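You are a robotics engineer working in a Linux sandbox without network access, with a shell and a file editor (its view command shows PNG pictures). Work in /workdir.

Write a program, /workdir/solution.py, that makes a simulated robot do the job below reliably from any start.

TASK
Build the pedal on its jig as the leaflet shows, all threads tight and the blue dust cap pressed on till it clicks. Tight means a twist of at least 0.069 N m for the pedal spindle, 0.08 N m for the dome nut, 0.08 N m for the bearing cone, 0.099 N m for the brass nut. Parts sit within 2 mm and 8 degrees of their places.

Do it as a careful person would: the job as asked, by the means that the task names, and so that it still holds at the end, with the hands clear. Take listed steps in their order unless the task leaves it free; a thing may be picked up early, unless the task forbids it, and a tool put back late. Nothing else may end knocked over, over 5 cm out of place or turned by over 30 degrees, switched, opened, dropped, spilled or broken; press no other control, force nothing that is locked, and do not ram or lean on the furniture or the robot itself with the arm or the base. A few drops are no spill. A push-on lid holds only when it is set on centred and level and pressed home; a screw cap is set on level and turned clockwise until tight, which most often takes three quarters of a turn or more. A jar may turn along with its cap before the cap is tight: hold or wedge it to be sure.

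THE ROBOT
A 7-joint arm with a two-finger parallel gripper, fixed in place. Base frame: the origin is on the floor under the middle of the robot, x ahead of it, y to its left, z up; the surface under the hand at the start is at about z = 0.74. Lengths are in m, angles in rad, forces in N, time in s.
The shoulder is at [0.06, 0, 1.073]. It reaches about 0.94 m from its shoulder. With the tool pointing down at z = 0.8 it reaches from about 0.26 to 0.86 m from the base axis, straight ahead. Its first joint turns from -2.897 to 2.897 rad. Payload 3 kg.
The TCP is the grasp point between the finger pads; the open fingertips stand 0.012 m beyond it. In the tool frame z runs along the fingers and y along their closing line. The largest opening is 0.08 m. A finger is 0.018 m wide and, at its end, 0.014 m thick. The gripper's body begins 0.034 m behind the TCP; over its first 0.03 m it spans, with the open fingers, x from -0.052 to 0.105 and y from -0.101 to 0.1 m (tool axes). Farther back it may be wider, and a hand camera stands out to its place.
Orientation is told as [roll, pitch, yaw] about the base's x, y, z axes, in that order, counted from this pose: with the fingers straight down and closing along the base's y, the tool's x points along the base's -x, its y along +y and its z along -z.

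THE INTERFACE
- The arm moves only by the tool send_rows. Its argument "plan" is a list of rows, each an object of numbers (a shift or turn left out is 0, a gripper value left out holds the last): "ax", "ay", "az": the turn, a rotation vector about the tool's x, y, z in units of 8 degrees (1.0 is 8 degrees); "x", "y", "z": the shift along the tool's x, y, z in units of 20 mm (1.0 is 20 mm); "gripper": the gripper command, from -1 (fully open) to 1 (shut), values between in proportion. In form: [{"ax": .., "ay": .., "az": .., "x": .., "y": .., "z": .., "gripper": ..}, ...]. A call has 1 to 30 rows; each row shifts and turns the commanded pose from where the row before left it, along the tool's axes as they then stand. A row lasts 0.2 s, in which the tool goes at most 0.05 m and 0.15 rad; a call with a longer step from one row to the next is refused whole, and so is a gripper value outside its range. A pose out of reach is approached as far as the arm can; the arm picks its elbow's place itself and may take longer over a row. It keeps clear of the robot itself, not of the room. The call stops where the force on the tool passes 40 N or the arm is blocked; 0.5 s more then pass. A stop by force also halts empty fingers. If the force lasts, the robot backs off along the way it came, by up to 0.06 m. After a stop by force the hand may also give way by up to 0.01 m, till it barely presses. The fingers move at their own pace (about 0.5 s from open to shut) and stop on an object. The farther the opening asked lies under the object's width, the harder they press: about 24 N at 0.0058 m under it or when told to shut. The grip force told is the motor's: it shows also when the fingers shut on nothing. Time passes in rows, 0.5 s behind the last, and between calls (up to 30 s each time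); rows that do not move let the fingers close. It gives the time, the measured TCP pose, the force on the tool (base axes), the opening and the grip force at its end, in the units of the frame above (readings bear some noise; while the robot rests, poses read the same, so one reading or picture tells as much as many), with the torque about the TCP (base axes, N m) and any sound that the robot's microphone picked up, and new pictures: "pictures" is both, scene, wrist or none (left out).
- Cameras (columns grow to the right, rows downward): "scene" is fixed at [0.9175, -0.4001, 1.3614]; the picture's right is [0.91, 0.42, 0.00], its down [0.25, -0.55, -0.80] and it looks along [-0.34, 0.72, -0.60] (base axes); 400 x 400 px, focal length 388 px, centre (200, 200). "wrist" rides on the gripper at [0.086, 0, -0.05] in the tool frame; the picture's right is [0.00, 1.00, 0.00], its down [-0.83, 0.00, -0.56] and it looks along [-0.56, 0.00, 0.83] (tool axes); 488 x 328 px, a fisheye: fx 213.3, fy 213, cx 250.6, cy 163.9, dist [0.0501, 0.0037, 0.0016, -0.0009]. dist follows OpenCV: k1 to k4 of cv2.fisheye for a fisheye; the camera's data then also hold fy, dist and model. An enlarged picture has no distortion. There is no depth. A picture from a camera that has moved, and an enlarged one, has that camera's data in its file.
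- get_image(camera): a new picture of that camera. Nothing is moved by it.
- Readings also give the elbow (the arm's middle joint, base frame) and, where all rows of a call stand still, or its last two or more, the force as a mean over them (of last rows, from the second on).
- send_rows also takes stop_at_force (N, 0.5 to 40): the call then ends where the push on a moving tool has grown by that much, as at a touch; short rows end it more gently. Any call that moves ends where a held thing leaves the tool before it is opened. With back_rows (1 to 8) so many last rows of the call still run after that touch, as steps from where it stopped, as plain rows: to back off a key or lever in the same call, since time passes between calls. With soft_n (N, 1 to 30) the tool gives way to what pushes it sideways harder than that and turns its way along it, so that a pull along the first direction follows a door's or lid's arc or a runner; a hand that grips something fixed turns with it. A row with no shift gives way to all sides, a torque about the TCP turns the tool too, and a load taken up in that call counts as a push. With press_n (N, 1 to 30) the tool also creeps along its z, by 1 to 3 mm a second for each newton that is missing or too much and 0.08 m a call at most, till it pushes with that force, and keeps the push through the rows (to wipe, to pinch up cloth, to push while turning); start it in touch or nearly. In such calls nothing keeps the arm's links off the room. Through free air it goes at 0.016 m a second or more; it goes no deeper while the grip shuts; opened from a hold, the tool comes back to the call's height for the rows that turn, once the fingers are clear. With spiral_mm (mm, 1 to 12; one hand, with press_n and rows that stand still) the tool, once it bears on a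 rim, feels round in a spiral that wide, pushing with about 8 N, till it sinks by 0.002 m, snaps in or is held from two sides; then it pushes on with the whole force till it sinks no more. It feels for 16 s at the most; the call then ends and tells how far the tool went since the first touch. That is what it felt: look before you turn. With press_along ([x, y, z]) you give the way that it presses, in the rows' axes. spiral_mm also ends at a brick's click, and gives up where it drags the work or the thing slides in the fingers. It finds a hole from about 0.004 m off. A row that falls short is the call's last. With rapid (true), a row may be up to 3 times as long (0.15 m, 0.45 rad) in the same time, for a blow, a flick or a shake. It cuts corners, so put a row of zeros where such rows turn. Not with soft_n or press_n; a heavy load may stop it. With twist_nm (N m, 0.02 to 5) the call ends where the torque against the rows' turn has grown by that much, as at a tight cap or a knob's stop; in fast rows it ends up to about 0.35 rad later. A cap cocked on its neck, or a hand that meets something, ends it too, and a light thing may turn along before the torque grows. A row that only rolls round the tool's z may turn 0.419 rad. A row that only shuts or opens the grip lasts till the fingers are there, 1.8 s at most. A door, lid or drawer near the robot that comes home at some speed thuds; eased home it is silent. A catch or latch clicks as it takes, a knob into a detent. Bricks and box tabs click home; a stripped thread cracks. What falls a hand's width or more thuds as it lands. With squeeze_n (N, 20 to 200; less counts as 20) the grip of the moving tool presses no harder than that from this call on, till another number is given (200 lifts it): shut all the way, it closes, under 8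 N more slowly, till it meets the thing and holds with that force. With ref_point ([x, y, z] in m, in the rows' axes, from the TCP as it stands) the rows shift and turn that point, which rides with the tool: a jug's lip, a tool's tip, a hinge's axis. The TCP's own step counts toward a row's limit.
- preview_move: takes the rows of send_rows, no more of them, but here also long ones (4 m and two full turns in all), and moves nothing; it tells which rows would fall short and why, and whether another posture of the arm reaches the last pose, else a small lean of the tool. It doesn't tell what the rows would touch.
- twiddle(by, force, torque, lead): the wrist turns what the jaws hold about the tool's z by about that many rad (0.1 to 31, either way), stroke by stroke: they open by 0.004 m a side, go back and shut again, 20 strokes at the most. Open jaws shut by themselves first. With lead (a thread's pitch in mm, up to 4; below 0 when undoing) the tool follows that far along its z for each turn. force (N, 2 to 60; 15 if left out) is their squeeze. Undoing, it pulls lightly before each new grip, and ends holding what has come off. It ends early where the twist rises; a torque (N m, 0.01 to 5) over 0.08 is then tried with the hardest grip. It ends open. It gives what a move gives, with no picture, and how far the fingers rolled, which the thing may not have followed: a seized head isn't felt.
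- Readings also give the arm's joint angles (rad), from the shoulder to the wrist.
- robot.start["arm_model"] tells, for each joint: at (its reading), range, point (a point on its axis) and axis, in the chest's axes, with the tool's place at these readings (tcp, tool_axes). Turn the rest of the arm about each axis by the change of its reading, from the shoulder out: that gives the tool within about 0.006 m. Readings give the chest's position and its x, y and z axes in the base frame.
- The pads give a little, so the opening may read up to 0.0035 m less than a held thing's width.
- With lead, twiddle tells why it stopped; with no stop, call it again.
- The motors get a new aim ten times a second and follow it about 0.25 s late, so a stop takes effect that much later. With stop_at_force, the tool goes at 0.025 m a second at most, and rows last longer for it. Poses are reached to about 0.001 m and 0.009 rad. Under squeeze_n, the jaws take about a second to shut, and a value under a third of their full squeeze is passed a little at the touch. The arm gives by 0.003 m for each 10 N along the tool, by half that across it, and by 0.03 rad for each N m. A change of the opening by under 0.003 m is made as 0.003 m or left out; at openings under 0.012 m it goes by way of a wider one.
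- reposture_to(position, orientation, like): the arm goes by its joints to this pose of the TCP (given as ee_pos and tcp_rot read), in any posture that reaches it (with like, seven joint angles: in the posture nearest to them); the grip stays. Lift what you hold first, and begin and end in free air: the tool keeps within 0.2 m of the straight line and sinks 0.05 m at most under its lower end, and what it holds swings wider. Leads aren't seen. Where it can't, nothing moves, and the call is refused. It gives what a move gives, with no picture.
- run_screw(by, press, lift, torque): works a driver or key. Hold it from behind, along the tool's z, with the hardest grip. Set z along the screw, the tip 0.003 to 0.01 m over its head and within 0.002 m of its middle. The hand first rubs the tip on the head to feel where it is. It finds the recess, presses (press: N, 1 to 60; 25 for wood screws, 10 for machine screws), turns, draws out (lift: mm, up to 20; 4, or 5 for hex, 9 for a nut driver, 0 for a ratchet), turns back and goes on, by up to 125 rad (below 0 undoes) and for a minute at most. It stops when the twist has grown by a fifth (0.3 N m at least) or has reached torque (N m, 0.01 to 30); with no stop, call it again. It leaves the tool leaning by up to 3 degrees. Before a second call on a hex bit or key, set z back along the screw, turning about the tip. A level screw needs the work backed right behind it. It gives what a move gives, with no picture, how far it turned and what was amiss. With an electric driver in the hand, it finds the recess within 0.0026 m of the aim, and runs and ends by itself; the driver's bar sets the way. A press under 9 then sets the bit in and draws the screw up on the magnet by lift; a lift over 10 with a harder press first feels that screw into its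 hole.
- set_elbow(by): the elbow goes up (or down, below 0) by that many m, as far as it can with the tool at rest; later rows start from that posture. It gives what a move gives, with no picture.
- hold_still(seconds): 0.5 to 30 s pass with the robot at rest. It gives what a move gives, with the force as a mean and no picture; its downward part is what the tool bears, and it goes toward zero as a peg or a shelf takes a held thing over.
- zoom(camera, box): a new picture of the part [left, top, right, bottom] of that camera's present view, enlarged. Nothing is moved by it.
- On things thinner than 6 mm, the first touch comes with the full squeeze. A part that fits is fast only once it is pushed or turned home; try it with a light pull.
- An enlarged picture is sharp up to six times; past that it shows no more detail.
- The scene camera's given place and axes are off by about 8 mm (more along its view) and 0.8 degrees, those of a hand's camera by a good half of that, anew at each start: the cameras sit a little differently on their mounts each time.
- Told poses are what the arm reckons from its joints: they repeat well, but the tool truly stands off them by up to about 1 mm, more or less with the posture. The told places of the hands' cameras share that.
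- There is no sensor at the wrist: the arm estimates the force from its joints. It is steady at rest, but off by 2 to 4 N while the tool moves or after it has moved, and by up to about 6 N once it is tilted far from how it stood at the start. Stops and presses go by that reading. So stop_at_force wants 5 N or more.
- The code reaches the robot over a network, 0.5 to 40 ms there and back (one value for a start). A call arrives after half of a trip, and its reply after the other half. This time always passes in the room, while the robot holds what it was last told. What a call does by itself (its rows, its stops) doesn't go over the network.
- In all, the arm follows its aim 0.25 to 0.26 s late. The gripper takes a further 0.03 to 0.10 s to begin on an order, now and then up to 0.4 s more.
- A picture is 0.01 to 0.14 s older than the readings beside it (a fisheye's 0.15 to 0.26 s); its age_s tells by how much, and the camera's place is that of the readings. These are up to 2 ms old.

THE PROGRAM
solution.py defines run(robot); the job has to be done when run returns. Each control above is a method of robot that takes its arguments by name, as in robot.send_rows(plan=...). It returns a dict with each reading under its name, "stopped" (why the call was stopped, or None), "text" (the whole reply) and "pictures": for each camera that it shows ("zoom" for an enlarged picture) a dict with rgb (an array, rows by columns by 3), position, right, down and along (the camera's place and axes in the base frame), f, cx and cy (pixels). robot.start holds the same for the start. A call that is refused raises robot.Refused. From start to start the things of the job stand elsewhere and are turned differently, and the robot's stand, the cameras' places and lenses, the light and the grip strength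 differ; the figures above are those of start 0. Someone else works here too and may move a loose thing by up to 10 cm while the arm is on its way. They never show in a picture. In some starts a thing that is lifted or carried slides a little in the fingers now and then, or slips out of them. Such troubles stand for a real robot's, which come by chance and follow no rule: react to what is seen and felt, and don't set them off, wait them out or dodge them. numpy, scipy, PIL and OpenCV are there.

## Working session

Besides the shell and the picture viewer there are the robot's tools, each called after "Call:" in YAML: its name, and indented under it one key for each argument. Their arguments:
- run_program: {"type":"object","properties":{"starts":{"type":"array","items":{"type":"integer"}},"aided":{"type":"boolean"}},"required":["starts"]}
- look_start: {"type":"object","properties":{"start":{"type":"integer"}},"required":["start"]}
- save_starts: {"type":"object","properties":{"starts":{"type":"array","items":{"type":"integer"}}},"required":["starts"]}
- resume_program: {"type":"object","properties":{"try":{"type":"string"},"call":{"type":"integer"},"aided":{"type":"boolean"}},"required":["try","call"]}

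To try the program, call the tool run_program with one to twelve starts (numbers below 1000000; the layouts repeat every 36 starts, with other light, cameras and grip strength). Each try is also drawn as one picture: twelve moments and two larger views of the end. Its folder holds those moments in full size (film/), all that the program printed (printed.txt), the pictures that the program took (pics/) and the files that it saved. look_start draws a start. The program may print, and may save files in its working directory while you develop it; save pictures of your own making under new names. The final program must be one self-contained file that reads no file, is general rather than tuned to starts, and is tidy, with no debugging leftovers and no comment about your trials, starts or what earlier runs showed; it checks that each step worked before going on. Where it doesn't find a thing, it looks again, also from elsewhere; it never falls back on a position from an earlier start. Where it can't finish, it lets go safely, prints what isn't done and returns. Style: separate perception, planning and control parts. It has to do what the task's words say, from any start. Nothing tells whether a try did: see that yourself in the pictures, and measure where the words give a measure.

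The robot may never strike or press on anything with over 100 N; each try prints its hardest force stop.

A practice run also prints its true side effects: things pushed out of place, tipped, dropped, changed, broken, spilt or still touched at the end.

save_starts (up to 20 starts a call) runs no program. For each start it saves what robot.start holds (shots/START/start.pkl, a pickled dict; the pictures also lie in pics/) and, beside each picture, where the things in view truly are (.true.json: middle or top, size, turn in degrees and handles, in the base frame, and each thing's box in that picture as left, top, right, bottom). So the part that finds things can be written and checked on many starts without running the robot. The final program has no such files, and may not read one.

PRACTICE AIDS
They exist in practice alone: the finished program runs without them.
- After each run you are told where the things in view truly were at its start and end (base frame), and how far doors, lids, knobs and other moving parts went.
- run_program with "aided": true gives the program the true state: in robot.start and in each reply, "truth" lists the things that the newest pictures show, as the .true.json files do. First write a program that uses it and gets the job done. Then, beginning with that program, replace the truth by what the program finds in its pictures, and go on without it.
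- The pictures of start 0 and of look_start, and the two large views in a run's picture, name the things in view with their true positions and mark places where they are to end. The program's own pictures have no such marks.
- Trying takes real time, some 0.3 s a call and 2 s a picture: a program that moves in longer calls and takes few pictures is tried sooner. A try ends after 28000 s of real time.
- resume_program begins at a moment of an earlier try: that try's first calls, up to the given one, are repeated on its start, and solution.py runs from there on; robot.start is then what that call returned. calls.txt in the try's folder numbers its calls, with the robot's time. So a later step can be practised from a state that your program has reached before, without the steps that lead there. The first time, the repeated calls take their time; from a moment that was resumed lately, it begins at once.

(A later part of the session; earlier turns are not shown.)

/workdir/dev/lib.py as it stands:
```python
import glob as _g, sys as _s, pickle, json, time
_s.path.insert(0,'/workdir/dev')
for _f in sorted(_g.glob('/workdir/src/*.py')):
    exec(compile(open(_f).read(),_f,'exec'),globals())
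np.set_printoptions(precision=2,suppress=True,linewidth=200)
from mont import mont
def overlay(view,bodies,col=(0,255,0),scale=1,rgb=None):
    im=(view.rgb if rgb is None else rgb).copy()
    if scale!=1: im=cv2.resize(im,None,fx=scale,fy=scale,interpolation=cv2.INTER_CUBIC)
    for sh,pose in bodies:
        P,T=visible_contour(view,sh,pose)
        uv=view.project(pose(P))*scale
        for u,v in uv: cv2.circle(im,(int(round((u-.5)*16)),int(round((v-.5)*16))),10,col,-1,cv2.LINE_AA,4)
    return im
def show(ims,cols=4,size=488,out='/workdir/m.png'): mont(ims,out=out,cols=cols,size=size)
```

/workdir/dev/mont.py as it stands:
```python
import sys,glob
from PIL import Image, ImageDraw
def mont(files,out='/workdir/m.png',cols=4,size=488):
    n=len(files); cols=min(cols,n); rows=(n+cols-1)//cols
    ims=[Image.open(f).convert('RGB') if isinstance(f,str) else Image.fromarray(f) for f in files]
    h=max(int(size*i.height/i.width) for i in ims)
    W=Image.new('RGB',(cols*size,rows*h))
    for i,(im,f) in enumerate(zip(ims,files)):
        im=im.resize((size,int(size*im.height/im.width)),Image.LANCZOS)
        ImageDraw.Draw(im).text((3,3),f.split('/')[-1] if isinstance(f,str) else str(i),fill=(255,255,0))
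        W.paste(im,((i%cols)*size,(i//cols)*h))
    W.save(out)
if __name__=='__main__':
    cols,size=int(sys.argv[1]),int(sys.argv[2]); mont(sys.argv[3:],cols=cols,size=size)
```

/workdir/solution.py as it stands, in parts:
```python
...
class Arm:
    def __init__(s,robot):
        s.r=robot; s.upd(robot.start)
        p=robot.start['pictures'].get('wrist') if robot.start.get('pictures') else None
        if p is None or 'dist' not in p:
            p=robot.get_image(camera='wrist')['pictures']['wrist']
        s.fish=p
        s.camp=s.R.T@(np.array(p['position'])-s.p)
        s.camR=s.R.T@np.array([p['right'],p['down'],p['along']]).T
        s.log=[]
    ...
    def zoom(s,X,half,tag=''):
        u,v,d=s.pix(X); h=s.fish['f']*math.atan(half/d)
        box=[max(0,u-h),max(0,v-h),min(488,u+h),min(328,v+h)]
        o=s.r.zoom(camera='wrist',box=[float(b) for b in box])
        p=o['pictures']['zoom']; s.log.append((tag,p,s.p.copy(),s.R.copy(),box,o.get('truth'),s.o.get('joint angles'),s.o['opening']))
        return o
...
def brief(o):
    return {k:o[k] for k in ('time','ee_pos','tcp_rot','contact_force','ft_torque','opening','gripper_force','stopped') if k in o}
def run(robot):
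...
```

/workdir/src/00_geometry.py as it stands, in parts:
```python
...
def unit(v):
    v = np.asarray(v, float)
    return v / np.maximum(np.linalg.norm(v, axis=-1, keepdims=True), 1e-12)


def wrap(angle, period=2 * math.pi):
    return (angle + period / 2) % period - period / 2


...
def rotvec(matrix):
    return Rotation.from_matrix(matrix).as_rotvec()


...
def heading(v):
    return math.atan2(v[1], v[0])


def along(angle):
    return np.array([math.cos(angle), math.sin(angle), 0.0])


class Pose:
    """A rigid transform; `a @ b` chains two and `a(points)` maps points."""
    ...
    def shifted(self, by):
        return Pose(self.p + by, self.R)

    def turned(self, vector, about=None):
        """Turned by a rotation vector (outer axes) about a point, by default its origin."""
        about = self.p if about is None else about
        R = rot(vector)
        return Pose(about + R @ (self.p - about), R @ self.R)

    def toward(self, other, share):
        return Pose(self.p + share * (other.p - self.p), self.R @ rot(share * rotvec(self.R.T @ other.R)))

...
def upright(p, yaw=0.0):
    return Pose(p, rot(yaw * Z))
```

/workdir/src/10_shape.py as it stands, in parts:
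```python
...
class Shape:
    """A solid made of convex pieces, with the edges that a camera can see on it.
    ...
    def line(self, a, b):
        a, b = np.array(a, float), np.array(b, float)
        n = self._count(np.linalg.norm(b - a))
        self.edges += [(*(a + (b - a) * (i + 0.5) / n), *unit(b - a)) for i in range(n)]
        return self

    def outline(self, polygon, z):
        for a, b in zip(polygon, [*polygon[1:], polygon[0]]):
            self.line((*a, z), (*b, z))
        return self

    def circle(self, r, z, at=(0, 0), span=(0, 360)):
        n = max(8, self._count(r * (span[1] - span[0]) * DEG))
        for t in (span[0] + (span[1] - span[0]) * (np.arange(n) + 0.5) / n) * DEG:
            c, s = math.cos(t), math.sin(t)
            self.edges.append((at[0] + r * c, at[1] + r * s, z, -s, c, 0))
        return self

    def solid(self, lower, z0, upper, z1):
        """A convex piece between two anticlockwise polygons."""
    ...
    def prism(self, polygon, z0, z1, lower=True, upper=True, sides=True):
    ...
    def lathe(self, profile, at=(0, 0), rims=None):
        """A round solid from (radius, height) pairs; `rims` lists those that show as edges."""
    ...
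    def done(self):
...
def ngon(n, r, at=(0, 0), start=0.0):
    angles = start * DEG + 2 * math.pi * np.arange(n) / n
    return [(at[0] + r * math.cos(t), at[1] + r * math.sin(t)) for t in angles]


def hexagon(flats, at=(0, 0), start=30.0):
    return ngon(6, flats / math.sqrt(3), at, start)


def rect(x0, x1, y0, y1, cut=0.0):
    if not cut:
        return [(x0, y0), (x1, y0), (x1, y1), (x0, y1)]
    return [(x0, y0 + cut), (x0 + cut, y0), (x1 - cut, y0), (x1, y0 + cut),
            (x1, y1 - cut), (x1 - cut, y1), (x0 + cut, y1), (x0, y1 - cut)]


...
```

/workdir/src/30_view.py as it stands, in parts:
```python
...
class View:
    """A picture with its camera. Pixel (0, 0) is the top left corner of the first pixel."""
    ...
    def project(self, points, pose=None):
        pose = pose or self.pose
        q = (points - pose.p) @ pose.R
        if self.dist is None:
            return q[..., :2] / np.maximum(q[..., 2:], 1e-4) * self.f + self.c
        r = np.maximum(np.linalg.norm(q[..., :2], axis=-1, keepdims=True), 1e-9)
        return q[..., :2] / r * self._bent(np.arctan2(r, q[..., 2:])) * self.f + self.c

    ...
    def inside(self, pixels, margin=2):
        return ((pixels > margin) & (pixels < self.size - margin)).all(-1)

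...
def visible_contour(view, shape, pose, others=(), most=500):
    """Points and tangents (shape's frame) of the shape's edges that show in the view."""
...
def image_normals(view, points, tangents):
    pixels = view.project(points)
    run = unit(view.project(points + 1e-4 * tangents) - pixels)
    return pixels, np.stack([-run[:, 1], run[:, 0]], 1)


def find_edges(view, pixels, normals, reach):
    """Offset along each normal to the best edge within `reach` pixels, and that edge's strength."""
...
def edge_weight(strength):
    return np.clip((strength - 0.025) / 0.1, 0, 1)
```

```bash
cd /workdir
cat > src/12_models.py <<'E'
def plate_into(shape, z0, z1):
    """The outline that both end plates share."""
    half, side, cut, bulge = 48, 14.1, 4, 17
    shape.solid(box(96, 28.2, cut=cut), z0, box(96, 28.2, cut=cut), z1)
    shape.solid(ngon(12, bulge), z0, ngon(12, bulge), z1)
    meet, angle = math.sqrt(bulge ** 2 - side ** 2), math.asin(side / bulge) / DEG
    for z, k in itertools.product((z0, z1), (1, -1)):
        path = [(meet, -side), (half - cut, -side), (half, cut - side), (half, side - cut),
                (half - cut, side), (meet, side)]
        for a, b in zip(path, path[1:]):
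            shape.line((k * a[0], a[1], z), (k * b[0], b[1], z))
        shape.circle(bulge, z, span=(k * angle, k * (180 - angle))[::k])
    return shape


def ring_shape(outer, inner, z0, z1, spacing=1.0):
    return Shape(spacing).lathe([(outer, z0), (outer, z1)]).circle(inner, z0).circle(inner, z1)


def rod_plate_shape():
    shape = plate_into(Shape(), 4.5, 7).circle(5.8, 7).lathe([(13.4, 0), (13.4, 4.5)], rims=[0]).circle(12, 0)
    for x in (-30, 30):
        shape.prism(box(5.8, 5.8, (x, 0)), 7, 75.5, lower=False)
        shape.lathe([(2.95, 75.5), (2.95, 84.8), (2, 85.8)], (x, 0), rims=[2])
    return shape.done()


def cup_plate_shape():
    shape = plate_into(Shape(), 0, 2.5).lathe([(13.4, 2.5), (13.4, 5.8)], rims=[1]).circle(12.05, 5.8)
    for z in (0, 2.5):
        shape.circle(3.4, z, (-30, 0)).circle(3.4, z, (30, 0))
    return shape.circle(5.3, 0).done()


def block_shape(a=-11.5, b=17.5, w=25, h=7, s0=11.5, s1=15.7, sw=16.6, ww=12, floor=11):
    shape = Shape().prism(rect(a, b, -w / 2, w / 2, 1), 0, 70, sides=False)
    for x, y in rect(a + 0.5, b - 0.5, 0.5 - w / 2, w / 2 - 0.5):
        shape.line((x, y, 0), (x, y, 70))
    shape.outline(box(h, h), 0).outline(box(h, h), 70)
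    slot = [(b, -ww / 2), (s1, -ww / 2), (s1, -sw / 2), (s0, -sw / 2)]
    slot += [(x, -y) for x, y in slot[::-1]]
    for p, q in zip(slot, slot[1:]):
        shape.line((*p, 70), (*q, 70))
    for y in (-ww / 2, ww / 2):
        shape.line((b, y, floor), (b, y, 70))
    return shape.line((b, -ww / 2, floor), (b, ww / 2, floor)).done()


def jig_shape():
    shape = Shape(2.0).solid(box(112, 74), 0, box(112, 74), 12)
    shape.lathe([(16, 12), (16, 32.3), (16, 46.3)], rims=[1, 2])
    for x, y in itertools.product((-48.8, 48.8), (-28.9, 28.9)):
        shape.prism(hexagon(10.3, (x, y)), 12, 14.4, lower=False, sides=False)
    for y in (-17.1, 17.1):
        shape.lathe([(2.45, 12), (2.45, 69.5), (0.8, 71.5)], (36, y), rims=[])
    return shape.done()


def finger_shape(side):
    """One finger in the tool's frame, with the jaws shut."""
    def across(x, near, far):
        return rect(-x, x, *sorted((side * near, side * far)))

    shape = Shape(0.7).solid(across(8.5, 0, 14.3), -5.5, across(8.4, 0, 14.3), 9.5)
    shape.solid(across(8.4, 0, 14.3), 9.5, across(6, 0, 13.5), 12)
    shape.solid(across(9.5, 13, 25), -22, across(8.8, 8, 15), -5.5)
    shape.solid(across(10.5, 9, 26), -36, across(9.5, 13, 25), -22)
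    for a, b in (((8.45, 9.37, -4.5), (8.45, 9.37, 8)), ((-8.25, 1, -5.5), (-8.25, 7, -5.5)),
                 ((7.4, 1, 10.85), (7.4, 11, 10.85)), ((8.45, 14.3, -4.5), (8.45, 14.3, 8)),
                 ((7, 8, -5.5), (-8, 8, -5.5))):
        shape.line(np.multiply(a, (1, side, 1)), np.multiply(b, (1, side, 1)))
    shape.halo = 0.5 * MM
    return shape.done()


def palm_shape():
    shape = Shape().solid(box(56, 202), -100, box(50, 202), -34)
    shape.halo = 0.0
    return shape.done()


SHAPES = {
    'spindle': Shape().lathe([(7, 0), (7, 12), (8, 12), (8, 18), (13, 18), (13, 20.5), (9.7, 20.5), (9.7, 23),
                              (5.5, 27), (5.5, 104), (4, 104), (4, 128), (3, 129)], rims=[4, 5, 7, 9, 12]).done(),
    'seal': ring_shape(14.1, 10.1, 0, 4.5).done(),
    'cage': ring_shape(10.75, 6.2, 1.25, 2.75).solid(ngon(12, 9), 0, ngon(12, 9), 4).done(),
    'rod plate': rod_plate_shape(),
    'barrel': ring_shape(8.5, 6.2, 0, 70, 1.5).done(),
    'block': block_shape(),
    'reflector': Shape().prism(box(3.7, 15.7), 0, 58).done(),
    'cup plate': cup_plate_shape(),
    'dome nut': Shape(0.7).prism(hexagon(11), 0, 8).circle(3, 0).lathe(
        [(4.9, 8), (4.5, 10), (3.4, 11.6), (1.8, 12.7), (0.3, 13)], rims=[]).done(),
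    'cone': Shape(1.0).lathe([(7, 0), (9.75, 2), (9.75, 4.5)]).prism(hexagon(15), 4.5, 12)
                      .circle(4.1, 12).circle(4.1, 0).done(),
    'washer': ring_shape(9, 4.7, 0, 2).done(),
    'brass nut': Shape(1.0).prism(hexagon(13), 0, 7).circle(4.1, 7).circle(4.1, 0).done(),
    'cap': Shape().lathe([(15.5, 0), (15.5, 25), (12, 29)]).circle(13.4, 0).done(),
}
JIG = jig_shape()
FINGERS = {side: finger_shape(side) for side in (1, -1)}
PALM = palm_shape()
CAMERA_MOUNT = Pose(np.array([87.55, 0.61, -51.0]) * MM, rot([-0.46816, -0.46731, 1.51953]))


E
cat > src/32_fit.py <<'E'
def robust(residuals, reach):
    return 1 / (1 + (residuals / (0.35 * reach)) ** 2) ** 2


def measure_edges(view, shape, pose, reach, others=(), raw=False):
    """Compares the shape's edges with the picture's.

    Gives for each edge point its place, the direction in which a shift would show, how far
    along that the picture's edge lies (metres) and how much that edge can be trusted.
    """
    if raw:
        points, tangents = shape.edges[:, :3], shape.edges[:, 3:]
        keep = view.inside(view.project(pose(points)))
        points, tangents = points[keep], tangents[keep]
    else:
        points, tangents = visible_contour(view, shape, pose, others)
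    if len(points) < 4:
        return None
    points = pose(points)
    pixels, normals = image_normals(view, points, tangents @ pose.R.T)
    gradient = np.stack([((view.project(points + 1e-5 * e) - pixels) * normals).sum(1) for e in (X, Y, Z)], 1)
    scale = np.linalg.norm(gradient, axis=1) / 1e-5
    offset, strength = find_edges(view, pixels, normals, max(1.5, reach * np.median(scale)))
    return points, unit(gradient), offset / scale, edge_weight(strength), 1 / np.median(scale)


def fit_pose(shape, pose, views, spread, others=(), reaches=(3, 2, 1.3, 0.8, 0.5, 0.35), prior=None,
             axes=None, pivot=None, slack=0.15 * MM):
    """Moves a pose until the shape's edges lie on those of the pictures.

    `spread` holds the prior's deviations (three in mm, three in degrees) along `axes`, and
    `pivot` is the point of the shape that they refer to. Each view may be off by `slack`.
    """
    prior = prior or pose
    axes = np.eye(3) if axes is None else axes
    pivot = shape.centre if pivot is None else pivot
    frame = np.kron(np.eye(2), axes)
    stiffness = frame @ np.diag(1 / (np.array(spread) * np.repeat([MM, DEG], 3)) ** 2) @ frame.T
    for reach in np.array(reaches) * MM:
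        centre = pose(pivot)
        found = [m for m in (measure_edges(view, shape, pose, reach, others) for view in views) if m]
        drift = np.r_[centre - prior(pivot), rotvec(pose.R @ prior.R.T)]
        jacobians = [np.hstack([m[1], np.cross(m[0] - centre, m[1])]) for m in found]
        step, shifts = np.zeros(6), np.zeros((len(found), 3))
        for rounds in range(6):
            H, g, blocks = stiffness.copy(), -stiffness @ drift, []
            for (_, _, offset, trust, pixel), J, shift in zip(found, jacobians, shifts):
                width = max(reach, 1.5 * pixel) * (2 if rounds == 0 else 1)
                noise = max(0.5 * pixel, 0.06 * MM, 0.12 * reach)
                w = trust * robust(offset - J @ step - J[:, :3] @ shift, width) * min(1, 60 / len(J)) / noise ** 2
                Hv, gv = J.T @ (J * w[:, None]), J.T @ (w * offset)
                inverse = np.linalg.inv(Hv[:3, :3] + np.eye(3) / slack ** 2)
                H += Hv - Hv[:, :3] @ inverse @ Hv[:3]
                g += gv - Hv[:, :3] @ inverse @ gv[:3]
                blocks.append((inverse, Hv, gv))
            step = np.linalg.solve(H, g)
            shifts = np.array([inverse @ (gv[:3] - Hv[:3] @ step) for inverse, Hv, gv in blocks]).reshape(-1, 3)
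        pose = pose.turned(step[3:], centre).shifted(step[:3])
    return pose


def edge_support(shape, pose, views, others=()):
    """The share of the shape's visible edges that the pictures confirm, and how many were tried."""
    good = total = 0
    for view in views:
        found = measure_edges(view, shape, pose, 0.8 * MM, others)
        if found:
            _, _, offset, trust, pixel = found
            good += (np.minimum(1, 2.5 * trust) * np.exp(-0.5 * (offset / max(0.3 * MM, 0.7 * pixel)) ** 2)).sum()
            total += len(offset)
    return good / max(total, 1), total


class Calibration:
    """How the wrist camera truly sits on the hand, and the offsets of the joints' readings."""

    PRIOR = np.r_[[4 * MM] * 3, [0.6 * DEG] * 3, [0.001] * 5]

    def __init__(self, kinematics):
        self.kinematics = kinematics
        self.values = np.zeros(11)

    @property
    def camera(self):
        return Pose(self.values[:3], rot(self.values[3:6]))

    def arm(self, joints):
        """The transform from the told frame to the true one in this posture."""
        points, axes = self.kinematics.axes(joints)
        turns = axes[1:6] * self.values[6:, None]
        return Pose(np.cross(points[1:6], turns).sum(0), rot(turns.sum(0)))

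    def apply(self, view):
        view.pose = self.arm(view.joints) @ view.told @ self.camera
        back = (CAMERA_MOUNT @ self.camera).inv()
        view.tool = view.pose @ back
        view.hand = [(PALM, back)] + [(FINGERS[s], back @ Pose(s * view.opening / 2 * Y)) for s in FINGERS]

    def solve(self, jig, jig_views, finger_views, reaches):
        """Fits the calibration and the jig's pose to views of the jig and of the fingers."""
        for reach in np.array(reaches) * MM:
            rows = []
            for view in jig_views + finger_views:
                self.apply(view)
                of_jig = any(view is v for v in jig_views)
                targets = [(JIG, jig)] if of_jig else [(s, view.pose @ p) for s, p in view.hand[1:]]
                for shape, pose in targets:
                    found = measure_edges(view, shape, pose, reach, raw=not of_jig)
                    if found:
                        rows.append(self._rows(view, found, jig if of_jig else None, reach))
            stiffness = np.diag(1 / np.r_[self.PRIOR, [20 * MM] * 3, 0.1] ** 2)
            step, shifts = np.zeros(15), np.zeros((len(rows), 3))
            for rounds in range(6):
                H, g, blocks = stiffness.copy(), -stiffness @ np.r_[self.values, np.zeros(4)], []
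                for (J, S, offset, weight, slack), shift in zip(rows, shifts):
                    w = weight * robust(offset - J @ step - S @ shift, reach * (2 if rounds == 0 else 1))
                    cross = S.T @ (J * w[:, None])
                    inverse = np.linalg.inv(S.T @ (S * w[:, None]) + np.eye(3) / slack ** 2)
                    own = S.T @ (w * offset)
                    H += J.T @ (J * w[:, None]) - cross.T @ inverse @ cross
                    g += J.T @ (w * offset) - cross.T @ inverse @ own
                    blocks.append((inverse, cross, own))
                step = np.linalg.solve(H, g)
                shifts = np.array([inverse @ (own - cross @ step) for inverse, cross, own in blocks])
            self.values += step[:11]
            jig = jig.turned(step[14] * Z).shifted(step[11:14])
        for view in jig_views + finger_views:
            self.apply(view)
        return jig

    def _rows(self, view, found, jig, reach):
        points, ways, offset, trust, pixel = found
        J = np.zeros((len(points), 15))
        J[:, :3] = -ways @ view.pose.R
        J[:, 3:6] = -np.cross(points - view.pose.p, ways) @ view.pose.R
        if jig is not None:
            for k, (point, axis) in enumerate(list(zip(*self.kinematics.axes(view.joints)))[1:6]):
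                J[:, 6 + k] = -np.cross(points - point, ways) @ axis
            J[:, 11:14] = ways
            J[:, 14] = np.cross(points - jig.p, ways)[:, 2]
        weight = trust * min(1, 60 / len(points)) / max(0.5 * pixel, 0.06 * MM, 0.12 * reach) ** 2
        return J, ways, offset, weight, (0.05 if jig is None else 0.15) * MM


class Eye:
    """Takes calibrated pictures."""

    def __init__(self, robot, arm):
        self.robot, self.arm = robot, arm
        self.calibration = arm.calibration
        picture = (robot.start.get('pictures') or {}).get('wrist')
        self.lens = View(picture or robot.get_image(camera='wrist')['pictures']['wrist'])

    def _wrap(self, picture):
        view = View(picture)
        view.joints, view.opening = self.arm.joints, self.arm.opening
        self.calibration.apply(view)
        return view

    def camera_at(self, tool):
        return tool @ CAMERA_MOUNT @ self.calibration.camera

    def wide(self):
        self.arm.settle()
        return self._wrap(self.robot.get_image(camera='wrist')['pictures']['wrist'])

    def window(self, points, tool):
        """The square of the wide picture that holds the points, or None if they lie outside it."""
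        pixels = self.lens.project(np.atleast_2d(points), self.camera_at(tool))
        low, high = np.maximum(pixels.min(0), 0), np.minimum(pixels.max(0), self.lens.size)
        if (high < low).any():
            return None
        half = np.clip((high - low).max() / 2, 28, 125)
        centre = np.clip((low + high) / 2, half, self.lens.size - half)
        return [float(x) for x in (*(centre - half), *(centre + half))]

    def close(self, points, margin=6 * MM):
        """An enlarged picture of the points and their surroundings, or None if they are out of view."""
        self.arm.settle()
        around = margin * np.vstack([np.eye(3), -np.eye(3)])
        window = self.window((np.atleast_2d(points)[:, None] + around).reshape(-1, 3), self.arm.pose)
        if window is None:
            return None
        view = self._wrap(self.robot.zoom(camera='wrist', box=window)['pictures']['zoom'])
        self.arm.sighted(view.tool)
        return view


E
cat > src/40_kin.py <<'E'
# ----------------------------------------------------------------------------------------------
# Planning
# ----------------------------------------------------------------------------------------------

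DOWN = np.diag([-1.0, 1.0, -1.0])


def tool_axes(yaw, lean=0.0):
    """The tool's axes with the camera facing `yaw` and the fingers leaning that way by `lean`."""
    return rot(yaw * Z) @ rot(-lean * Y) @ DOWN


def facing(tool):
    """The heading in which the hand's camera looks."""
    return heading(np.cross(tool.R[:, 1], Z))


class Kinematics:
    def __init__(self, start):
        model = start['arm_model']
        chest = Pose(start['chest position'], np.array(start['chest axes'], float).T)
        self.zero = np.array(model['at'], float)
        self.limits = np.array(model['range'], float)
        self.points = chest(np.array(model['point'], float))
        self.directions = unit(np.array(model['axis'], float)) @ chest.R.T
        self.tool = chest @ Pose(model['tcp'], Rotation.from_matrix(np.array(model['tool_axes']).T).as_matrix())
        self.shoulder = self.points[0]

    def chain(self, joints):
        """Point and direction of each joint's axis, and the tool's pose."""
        R, p = np.eye(3), np.zeros(3)
        points, axes = np.empty((7, 3)), np.empty((7, 3))
        for i, angle in enumerate(joints - self.zero):
            points[i], axes[i] = R @ self.points[i] + p, R @ self.directions[i]
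            R = R @ rot(self.directions[i] * angle)
            p = points[i] - R @ self.points[i]
        return points, axes, Pose(p, R) @ self.tool

    def axes(self, joints):
        return self.chain(joints)[:2]

    def solve(self, target, seed, tidy=0.0, rounds=40):
        """Joint angles near the seed that reach the target, or None. `tidy` pulls the elbow upright."""
        q = np.array(seed, float)
        low, high = self.limits[:, 0] + 0.06, self.limits[:, 1] - 0.06
        low[3] = max(low[3], 0.56)
        for i in range(rounds):
            points, axes, tool = self.chain(q)
            error = np.r_[target.p - tool.p, 0.3 * cv2.Rodrigues(target.R @ tool.R.T)[0].ravel()]
            pull = np.zeros(7)
            pull[2] = -tidy * q[2] if i < 10 else 0
            if error @ error < 1e-8 and abs(pull[2]) < 0.01:
                return q
            J = np.vstack([np.cross(axes, tool.p - points).T, 0.3 * axes.T])
            for _ in range(3):
                inverse = J.T @ np.linalg.inv(J @ J.T + 1e-4 * np.eye(6))
                step = inverse @ (error - J @ pull) + pull
                stuck = ((q <= low) & (step < 0)) | ((q >= high) & (step > 0))
                if not stuck.any():
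                    break
                J[:, stuck], pull[stuck] = 0, 0
            q = np.clip(q + step * min(1, 0.5 / max(np.abs(step).max(), 1e-9)), low, high)
        return None

    def within_reach(self, target):
        """A quick test that is a little too generous."""
        flange = target.p - 0.207 * target.R[:, 2] - self.shoulder
        axial = flange @ target.R[:, 2]
        return math.hypot(axial, math.sqrt(max(flange @ flange - axial ** 2, 0)) - 0.088) < 0.7185

    def posture(self, target):
        """An elbow-up posture for the target, or None."""
        if not self.within_reach(target):
            return None
        wrist = target.p - 0.207 * target.R[:, 2] - self.shoulder
        bearing, span = heading(wrist), np.clip(np.hypot(*wrist[:2]), 0.35, 0.8)
        lift, bend = np.interp(span, [0.4, 0.6, 0.8], [0.1, 0.55, 1.2]), np.interp(span, [0.4, 0.6, 0.8], [2.5, 1.9, 0.7])
        roll = wrap(bearing - facing(target) + 0.785) - 0.785
        for swing in (0.0, 0.8, -0.8):
            seed = np.clip([bearing - swing, lift, swing, bend, 0, math.pi - lift - bend, roll], *self.limits.T)
            q = self.solve(target, seed, 0.5 if swing == 0 else 0.0)
            if q is not None:
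                return q
        return None

    def follow(self, joints, poses):
        """The postures in which the arm passes through the poses, or None if it cannot."""
        postures = []
        for pose in poses:
            q = self.solve(pose, joints, rounds=12)
            if q is None or np.abs(q - joints).max() > 0.7:
                return None
            postures.append(q)
            joints = q
        return postures


E
cat > src/60_arm.py <<'E'
# ----------------------------------------------------------------------------------------------
# Control
# ----------------------------------------------------------------------------------------------

class Trouble(Exception):
    """A step did not go as planned."""


def between(start, end, step, turn):
    """Poses on the straight way to `end`, at most `step` and `turn` apart."""
    distance, angle = start.gap(end)
    n = max(1, math.ceil(max(distance / step, angle / turn) - 1e-9))
    return [start.toward(end, (i + 1) / n) for i in range(n)]


class Arm:
    """Moves the tool to poses of the calibrated frame and keeps the latest readings."""

    def __init__(self, robot):
        self.robot = robot
        self.kinematics = Kinematics(robot.start)
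        self.calibration = Calibration(self.kinematics)
        self.sounds = []
        self._read(robot.start)
        self._aim = self._told

    def _read(self, reply):
        self.reply = reply
        self.joints = np.array(reply['joint angles'], float)
        self.opening = reply['opening']
        self.force = np.array(reply.get('mean force', reply['contact_force']), float)
        self._told = Pose(reply['ee_pos'], Rotation.from_euler('xyz', reply['tcp_rot']).as_matrix() @ DOWN)
        self._error = self.calibration.arm(self.joints)
        self.pose = self._error @ self._told
        self._settled = False
        return reply

    def sighted(self, tool):
        """Takes the tool's pose from the camera's, which is read more finely."""
        self.pose = tool

    @property
    def aim(self):
        return self._error @ self._aim

    def settle(self):
        if not self._settled:
            self.wait(0.5)

    def wait(self, seconds):
        self._read(self.robot.hold_still(seconds=seconds))
        self._settled = True

    def _rows(self, poses):
        rows, last = [], self._aim
        for pose in poses:
            pose = self._error.inv() @ pose
            step = last.inv() @ pose
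            values = np.r_[step.p / 0.02, rotvec(step.R) / (8 * DEG)]
            rows.append({k: float(v) for k, v in zip(('x', 'y', 'z', 'ax', 'ay', 'az'), values)})
            last = pose
        return rows, last

    def run(self, poses, opening=None, **options):
        """Passes through the poses; gives the reason if the robot stopped on the way."""
        for i in range(0, len(poses), 30):
            rows, last = self._rows(poses[i:i + 30])
            if opening is not None:
                rows[0]['gripper'] = float(np.clip(1 - opening / 0.04, -1, 1))
            before = self._aim
            reply = self._read(self.robot.send_rows(plan=rows, **options))
            self._aim = last
            stopped = reply['stopped']
            if stopped and "row's line" in stopped:
                way = unit(last.p - before.p)
                self._aim = Pose(last.p + way * ((self._told.p - last.p) @ way), last.R)
            distance, angle = self._aim.gap(self._told)
            if distance > 8 * MM or angle > 4 * DEG or (stopped and "row's line" not in stopped):
                self._aim = self._told
            if stopped:
                return stopped
        return None

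    def move(self, target, step=0.035, turn=0.13, **options):
        return self.run(between(self.aim, target, step, turn), **options)

    def shift(self, by, step=0.01, **options):
        return self.move(self.aim.shifted(by), step, **options)

    def grip(self, opening, **options):
        self.run([self.aim], opening, **options)

    def can_pass(self, poses):
        """Asks the robot whether it can follow these poses from its present posture."""
        poses = poses[len(poses) // 30::1 + len(poses) // 30][:29] + poses[-1:]
        return 'would fall short' not in self.robot.preview_move(plan=self._rows(poses)[0])['text']

    def reposture(self, target, joints):
        told = self.calibration.arm(joints).inv() @ target
        angles = Rotation.from_matrix(told.R @ DOWN).as_euler('xyz')
        reply = self._read(self.robot.reposture_to(position=told.p.tolist(), orientation=angles.tolist(),
                                                   like=[float(q) for q in joints]))
        self._aim = self._told if reply['stopped'] else told
        return reply['stopped']

    def twiddle(self, **options):
        reply = self._read(self.robot.twiddle(**options))
        self._aim = self._told
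        return reply


E
cat > dev/x.py <<'E'
"""experiment helpers; exec'd by dev solution.py"""
exec(open('/workdir/dev/lib.py').read())
import os
LOG=open('log.txt','a',buffering=1)
def log(*a): print(*a,file=LOG)
def fmt(p): return '%s yaw %.1f tilt %.1f'%(np.round(p.p*1e3,2),p.yaw/DEG,p.tilt/DEG)
def say(arm,tag=''):
    r=arm.reply; log(tag,'t',r['time'],np.round(arm.pose.p*1e3,1),'F',r['contact_force'],'T',r['ft_torque'],'open %.1f'%(r['opening']*1e3),r['gripper_force'],'|',' | '.join(l for l in r['text'].split('\n') if l.split(':')[0] not in ('time','ee_pos','tcp_rot','contact_force','ft_torque','opening','gripper_force','joint angles','elbow','chest position','chest axes',"joints allow a turn about the tool's z of",'stops so far')))
N=[0]
def snap(im,tag):
    N[0]+=1; cv2.imwrite('o%03d_%s.png'%(N[0],tag.replace(' ','_')),im[...,::-1])
def scene_zoom(robot,p,half,tag,s=[]):
    if not s: s.append(View(robot.get_image(camera='scene')['pictures']['scene']))
    v=s[0]; u=v.project(np.array(p,float)); h=half*v.scale(p)
    pic=robot.zoom(camera='scene',box=[float(x) for x in (*np.maximum(u-h,0),*np.minimum(u+h,400))])['pictures']['zoom']; snap(pic['rgb'],tag); return pic
E
cat > dev/mk.sh <<'E'
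#!/bin/bash
# usage: mk.sh experiment.py  -> dev solution.py (snapshot of src + experiment)
cd /workdir
( sed -e 's#^for _f in sorted.*##' -e 's#^    exec(compile.*##' dev/lib.py | head -2; cat src/*.py; sed -e '1,4d' dev/lib.py; sed -e '1,2d' dev/x.py; for f in "$@"; do cat $f; done ) > solution.py
python3 -m py_compile solution.py
E
chmod +x dev/mk.sh
cat > dev/e8.py <<'E'
def run(robot):
    arm=Arm(robot); eye=Eye(robot,arm); kin=arm.kinematics
    jig=upright([0.5764,0.3496,0.740],-45*DEG)
    def goto(T):
        q=kin.posture(T); 
        if arm.aim.gap(T)[1]>0.1: arm.reposture(T,q)
        arm.move(T)
    arm.move(arm.aim.shifted([0,0,1.0-arm.aim.p[2]]))
    JV=[];FV=[]
    for k,(yaw,lean,back,z) in enumerate([(45,0,.12,.95),(45,20,.19,.91),(100,0,.1,.89),(150,0,.1,.87),(45,0,.09,.87),(-10,0,.1,.89),(-60,0,.1,.87)]):
        R=tool_axes(yaw*DEG,lean*DEG); p=jig.p-back*along(yaw*DEG)-R@CAMERA_MOUNT.p; p[2]=z
        goto(Pose(p,R)); log(k,arm.joints,arm.reply['time'])
        JV.append(eye.close(jig(JIG.hull),2*MM))
        if k in (0,1,2):
            w=(0.08,0.02,0.05)[k]; arm.grip(w)
            for s in ((1,-1) if w>0.03 else (0,)): FV.append(eye.close(arm.pose([0,s*(w/2+0.006),0]),0.022))
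            arm.grip(0.08)
    t=time.time()
    jig=arm.calibration.solve(jig,JV,FV,(5,4,3,2,1.5,1,.7,.5,.35,.3))
    log(time.time()-t,fmt(jig),arm.calibration.values*1e3,edge_support(JIG,jig,JV))
    pickle.dump((arm.calibration.values,jig.p,jig.R),open('/workdir/dev/cal17.pkl','wb'))
    for v in FV[:1]+JV[:2]: snap(overlay(v,[(JIG,jig)]+[(s,v.pose@p) for s,p in v.hand[1:]]),'cal')
    out=[]
    def views(name,c,half,yaws,lean,back,z):
        for yaw in yaws:
            R=tool_axes(yaw*DEG,lean*DEG); p=np.array(c)-back*along(yaw*DEG)-R@CAMERA_MOUNT.p; p[2]=z
            arm.move(arm.aim.shifted([0,0,max(0.93,z)-arm.aim.p[2]])); goto(Pose([p[0],p[1],max(0.93,z)],R)); arm.move(Pose(p,R))
            v=eye.close(np.array(c),half); out.append((name,c,v.rgb,v.pose.p,v.pose.R,v.f,v.c))
    views('block',[0.468,0.342,0.78],0.04,(-20,45,110,175),0,0.10,0.85)
    views('cap',[0.659,0.378,0.755],0.022,(-10,45,90),0,0.14,0.85)
    views('dome',[0.689,0.337,0.746],0.012,(-30,20,70),0,0.13,0.835)
    views('spindle',[0.414,0.53,0.78],0.03,(0,60),15,0.2,0.85)
    views('spindletop',[0.414,0.53,0.86],0.03,(0,60),15,0.15,0.895)
    views('steel',[0.383,0.442,0.75],0.14,(-20,45,110),0,0.1,1.0)
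    views('rubber',[0.69,0.19,0.75],0.14,(-20,45,100),0,0.1,1.0)
    views('leaflet',[0.76,0.54,0.85],0.25,(15,45,75),25,0.35,1.08)
    pickle.dump(out,open('/workdir/dev/views17.pkl','wb'))
E
dev/mk.sh dev/e8.py
```

```text
(no output)
```

Call:
run_program:
  starts: [17]

```text
start 17: the program ran to its end; ended at 179 s after 181 calls; force stops 0; side effects: none; picture: runs/010_start17/film.png
truly, at the start (base frame, m): red seal ring middle [0.272, 0.425, 0.766], turned -49.0 degrees; ball cage middle [0.312, 0.38, 0.764], turned -49.0 degrees; ball cage middle [0.352, 0.335, 0.764], turned -49.0 degrees; rod plate middle [0.535, 0.25, 0.783], turned 57.0 degrees; pedal barrel middle [0.471, 0.467, 0.785], turned -49.0 degrees; rubber block middle [0.468, 0.342, 0.775], turned -144.0 degrees; amber reflector middle [0.67, 0.257, 0.779], turned -45.0 degrees; rubber block middle [0.622, 0.046, 0.775], turned -105.0 degrees; amber reflector middle [0.711, 0.216, 0.779], turned -45.0 degrees; cup plate middle [0.351, 0.415, 0.767], turned -49.0 degrees; cone washer middle [0.668, 0.173, 0.763], turned -45.0 degrees; pedal spindle middle [0.414, 0.53, 0.816], turned -49.0 degrees; dome nut middle [0.817, 0.24, 0.756], turned -150.0 degrees; dome nut middle [0.689, 0.337, 0.746], turned -163.0 degrees; bearing cone middle [0.627, 0.214, 0.766], turned -45.0 degrees; brass nut middle [0.709, 0.132, 0.763], turned -45.0 degrees
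truly, at the end (base frame, m): red seal ring middle [0.272, 0.425, 0.766], turned -49.0 degrees; ball cage middle [0.312, 0.38, 0.764], turned -49.0 degrees; ball cage middle [0.352, 0.335, 0.764], turned -49.0 degrees; rod plate middle [0.535, 0.25, 0.783], turned 57.0 degrees; pedal barrel middle [0.471, 0.467, 0.785], turned -49.0 degrees; rubber block middle [0.468, 0.342, 0.775], turned -144.0 degrees; amber reflector middle [0.67, 0.257, 0.779], turned -45.0 degrees; rubber block middle [0.622, 0.046, 0.775], turned -105.0 degrees; amber reflector middle [0.711, 0.216, 0.779], turned -45.0 degrees; cup plate middle [0.351, 0.415, 0.767], turned -49.0 degrees; cone washer middle [0.668, 0.173, 0.763], turned -45.0 degrees; pedal spindle middle [0.414, 0.53, 0.816], turned -49.0 degrees; dome nut middle [0.817, 0.24, 0.756], turned -150.0 degrees; dome nut middle [0.689, 0.337, 0.746], turned -163.0 degrees; bearing cone middle [0.627, 0.214, 0.766], turned -45.0 degrees; brass nut middle [0.709, 0.132, 0.763], turned -45.0 degrees
```

```bash
cd /workdir; cat $(ls -d runs/*start17 | tail -1)/log.txt; python3 - <<'E'
import sys; sys.path.insert(0,'/workdir/dev')
from lib import *
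O=pickle.load(open('/workdir/dev/views17.pkl','rb'))
g=lambda im:(255*(im/255.)**0.6).astype(np.uint8)
show([g(O[i][2]) for i in (0,1,2,3,5,7,8,10,12,15,18,21)],4,488)
E
```

```text
0 [ 0.6   0.27 -0.02  2.04  0.01  0.83 -0.2 ] 4.0
1 [ 0.5   0.15  0.09  2.49  0.33  0.17 -0.51] 9.8
2 [ 0.55  0.44  0.03  1.95 -0.02  0.74 -1.16] 16.3
3 [ 0.56  0.51  0.02  1.91 -0.02  0.73 -2.02] 22.8
4 [ 0.59  0.48  0.01  1.95 -0.01  0.71 -0.19] 27.7
5 [ 0.62  0.43 -0.02  1.98  0.02  0.73  0.77] 31.6
6 [ 0.62  0.49 -0.01  1.94  0.    0.71  1.66] 35.2
0.34123754501342773 [576.38 349.73 739.79] yaw -45.0 tilt 0.0 [ 1.81 -0.8  -1.05 -1.43  1.12 -6.01 -0.28 -0.21  0.05 -0.33 -0.15] (np.float64(0.8319739526988719), 2065)
```

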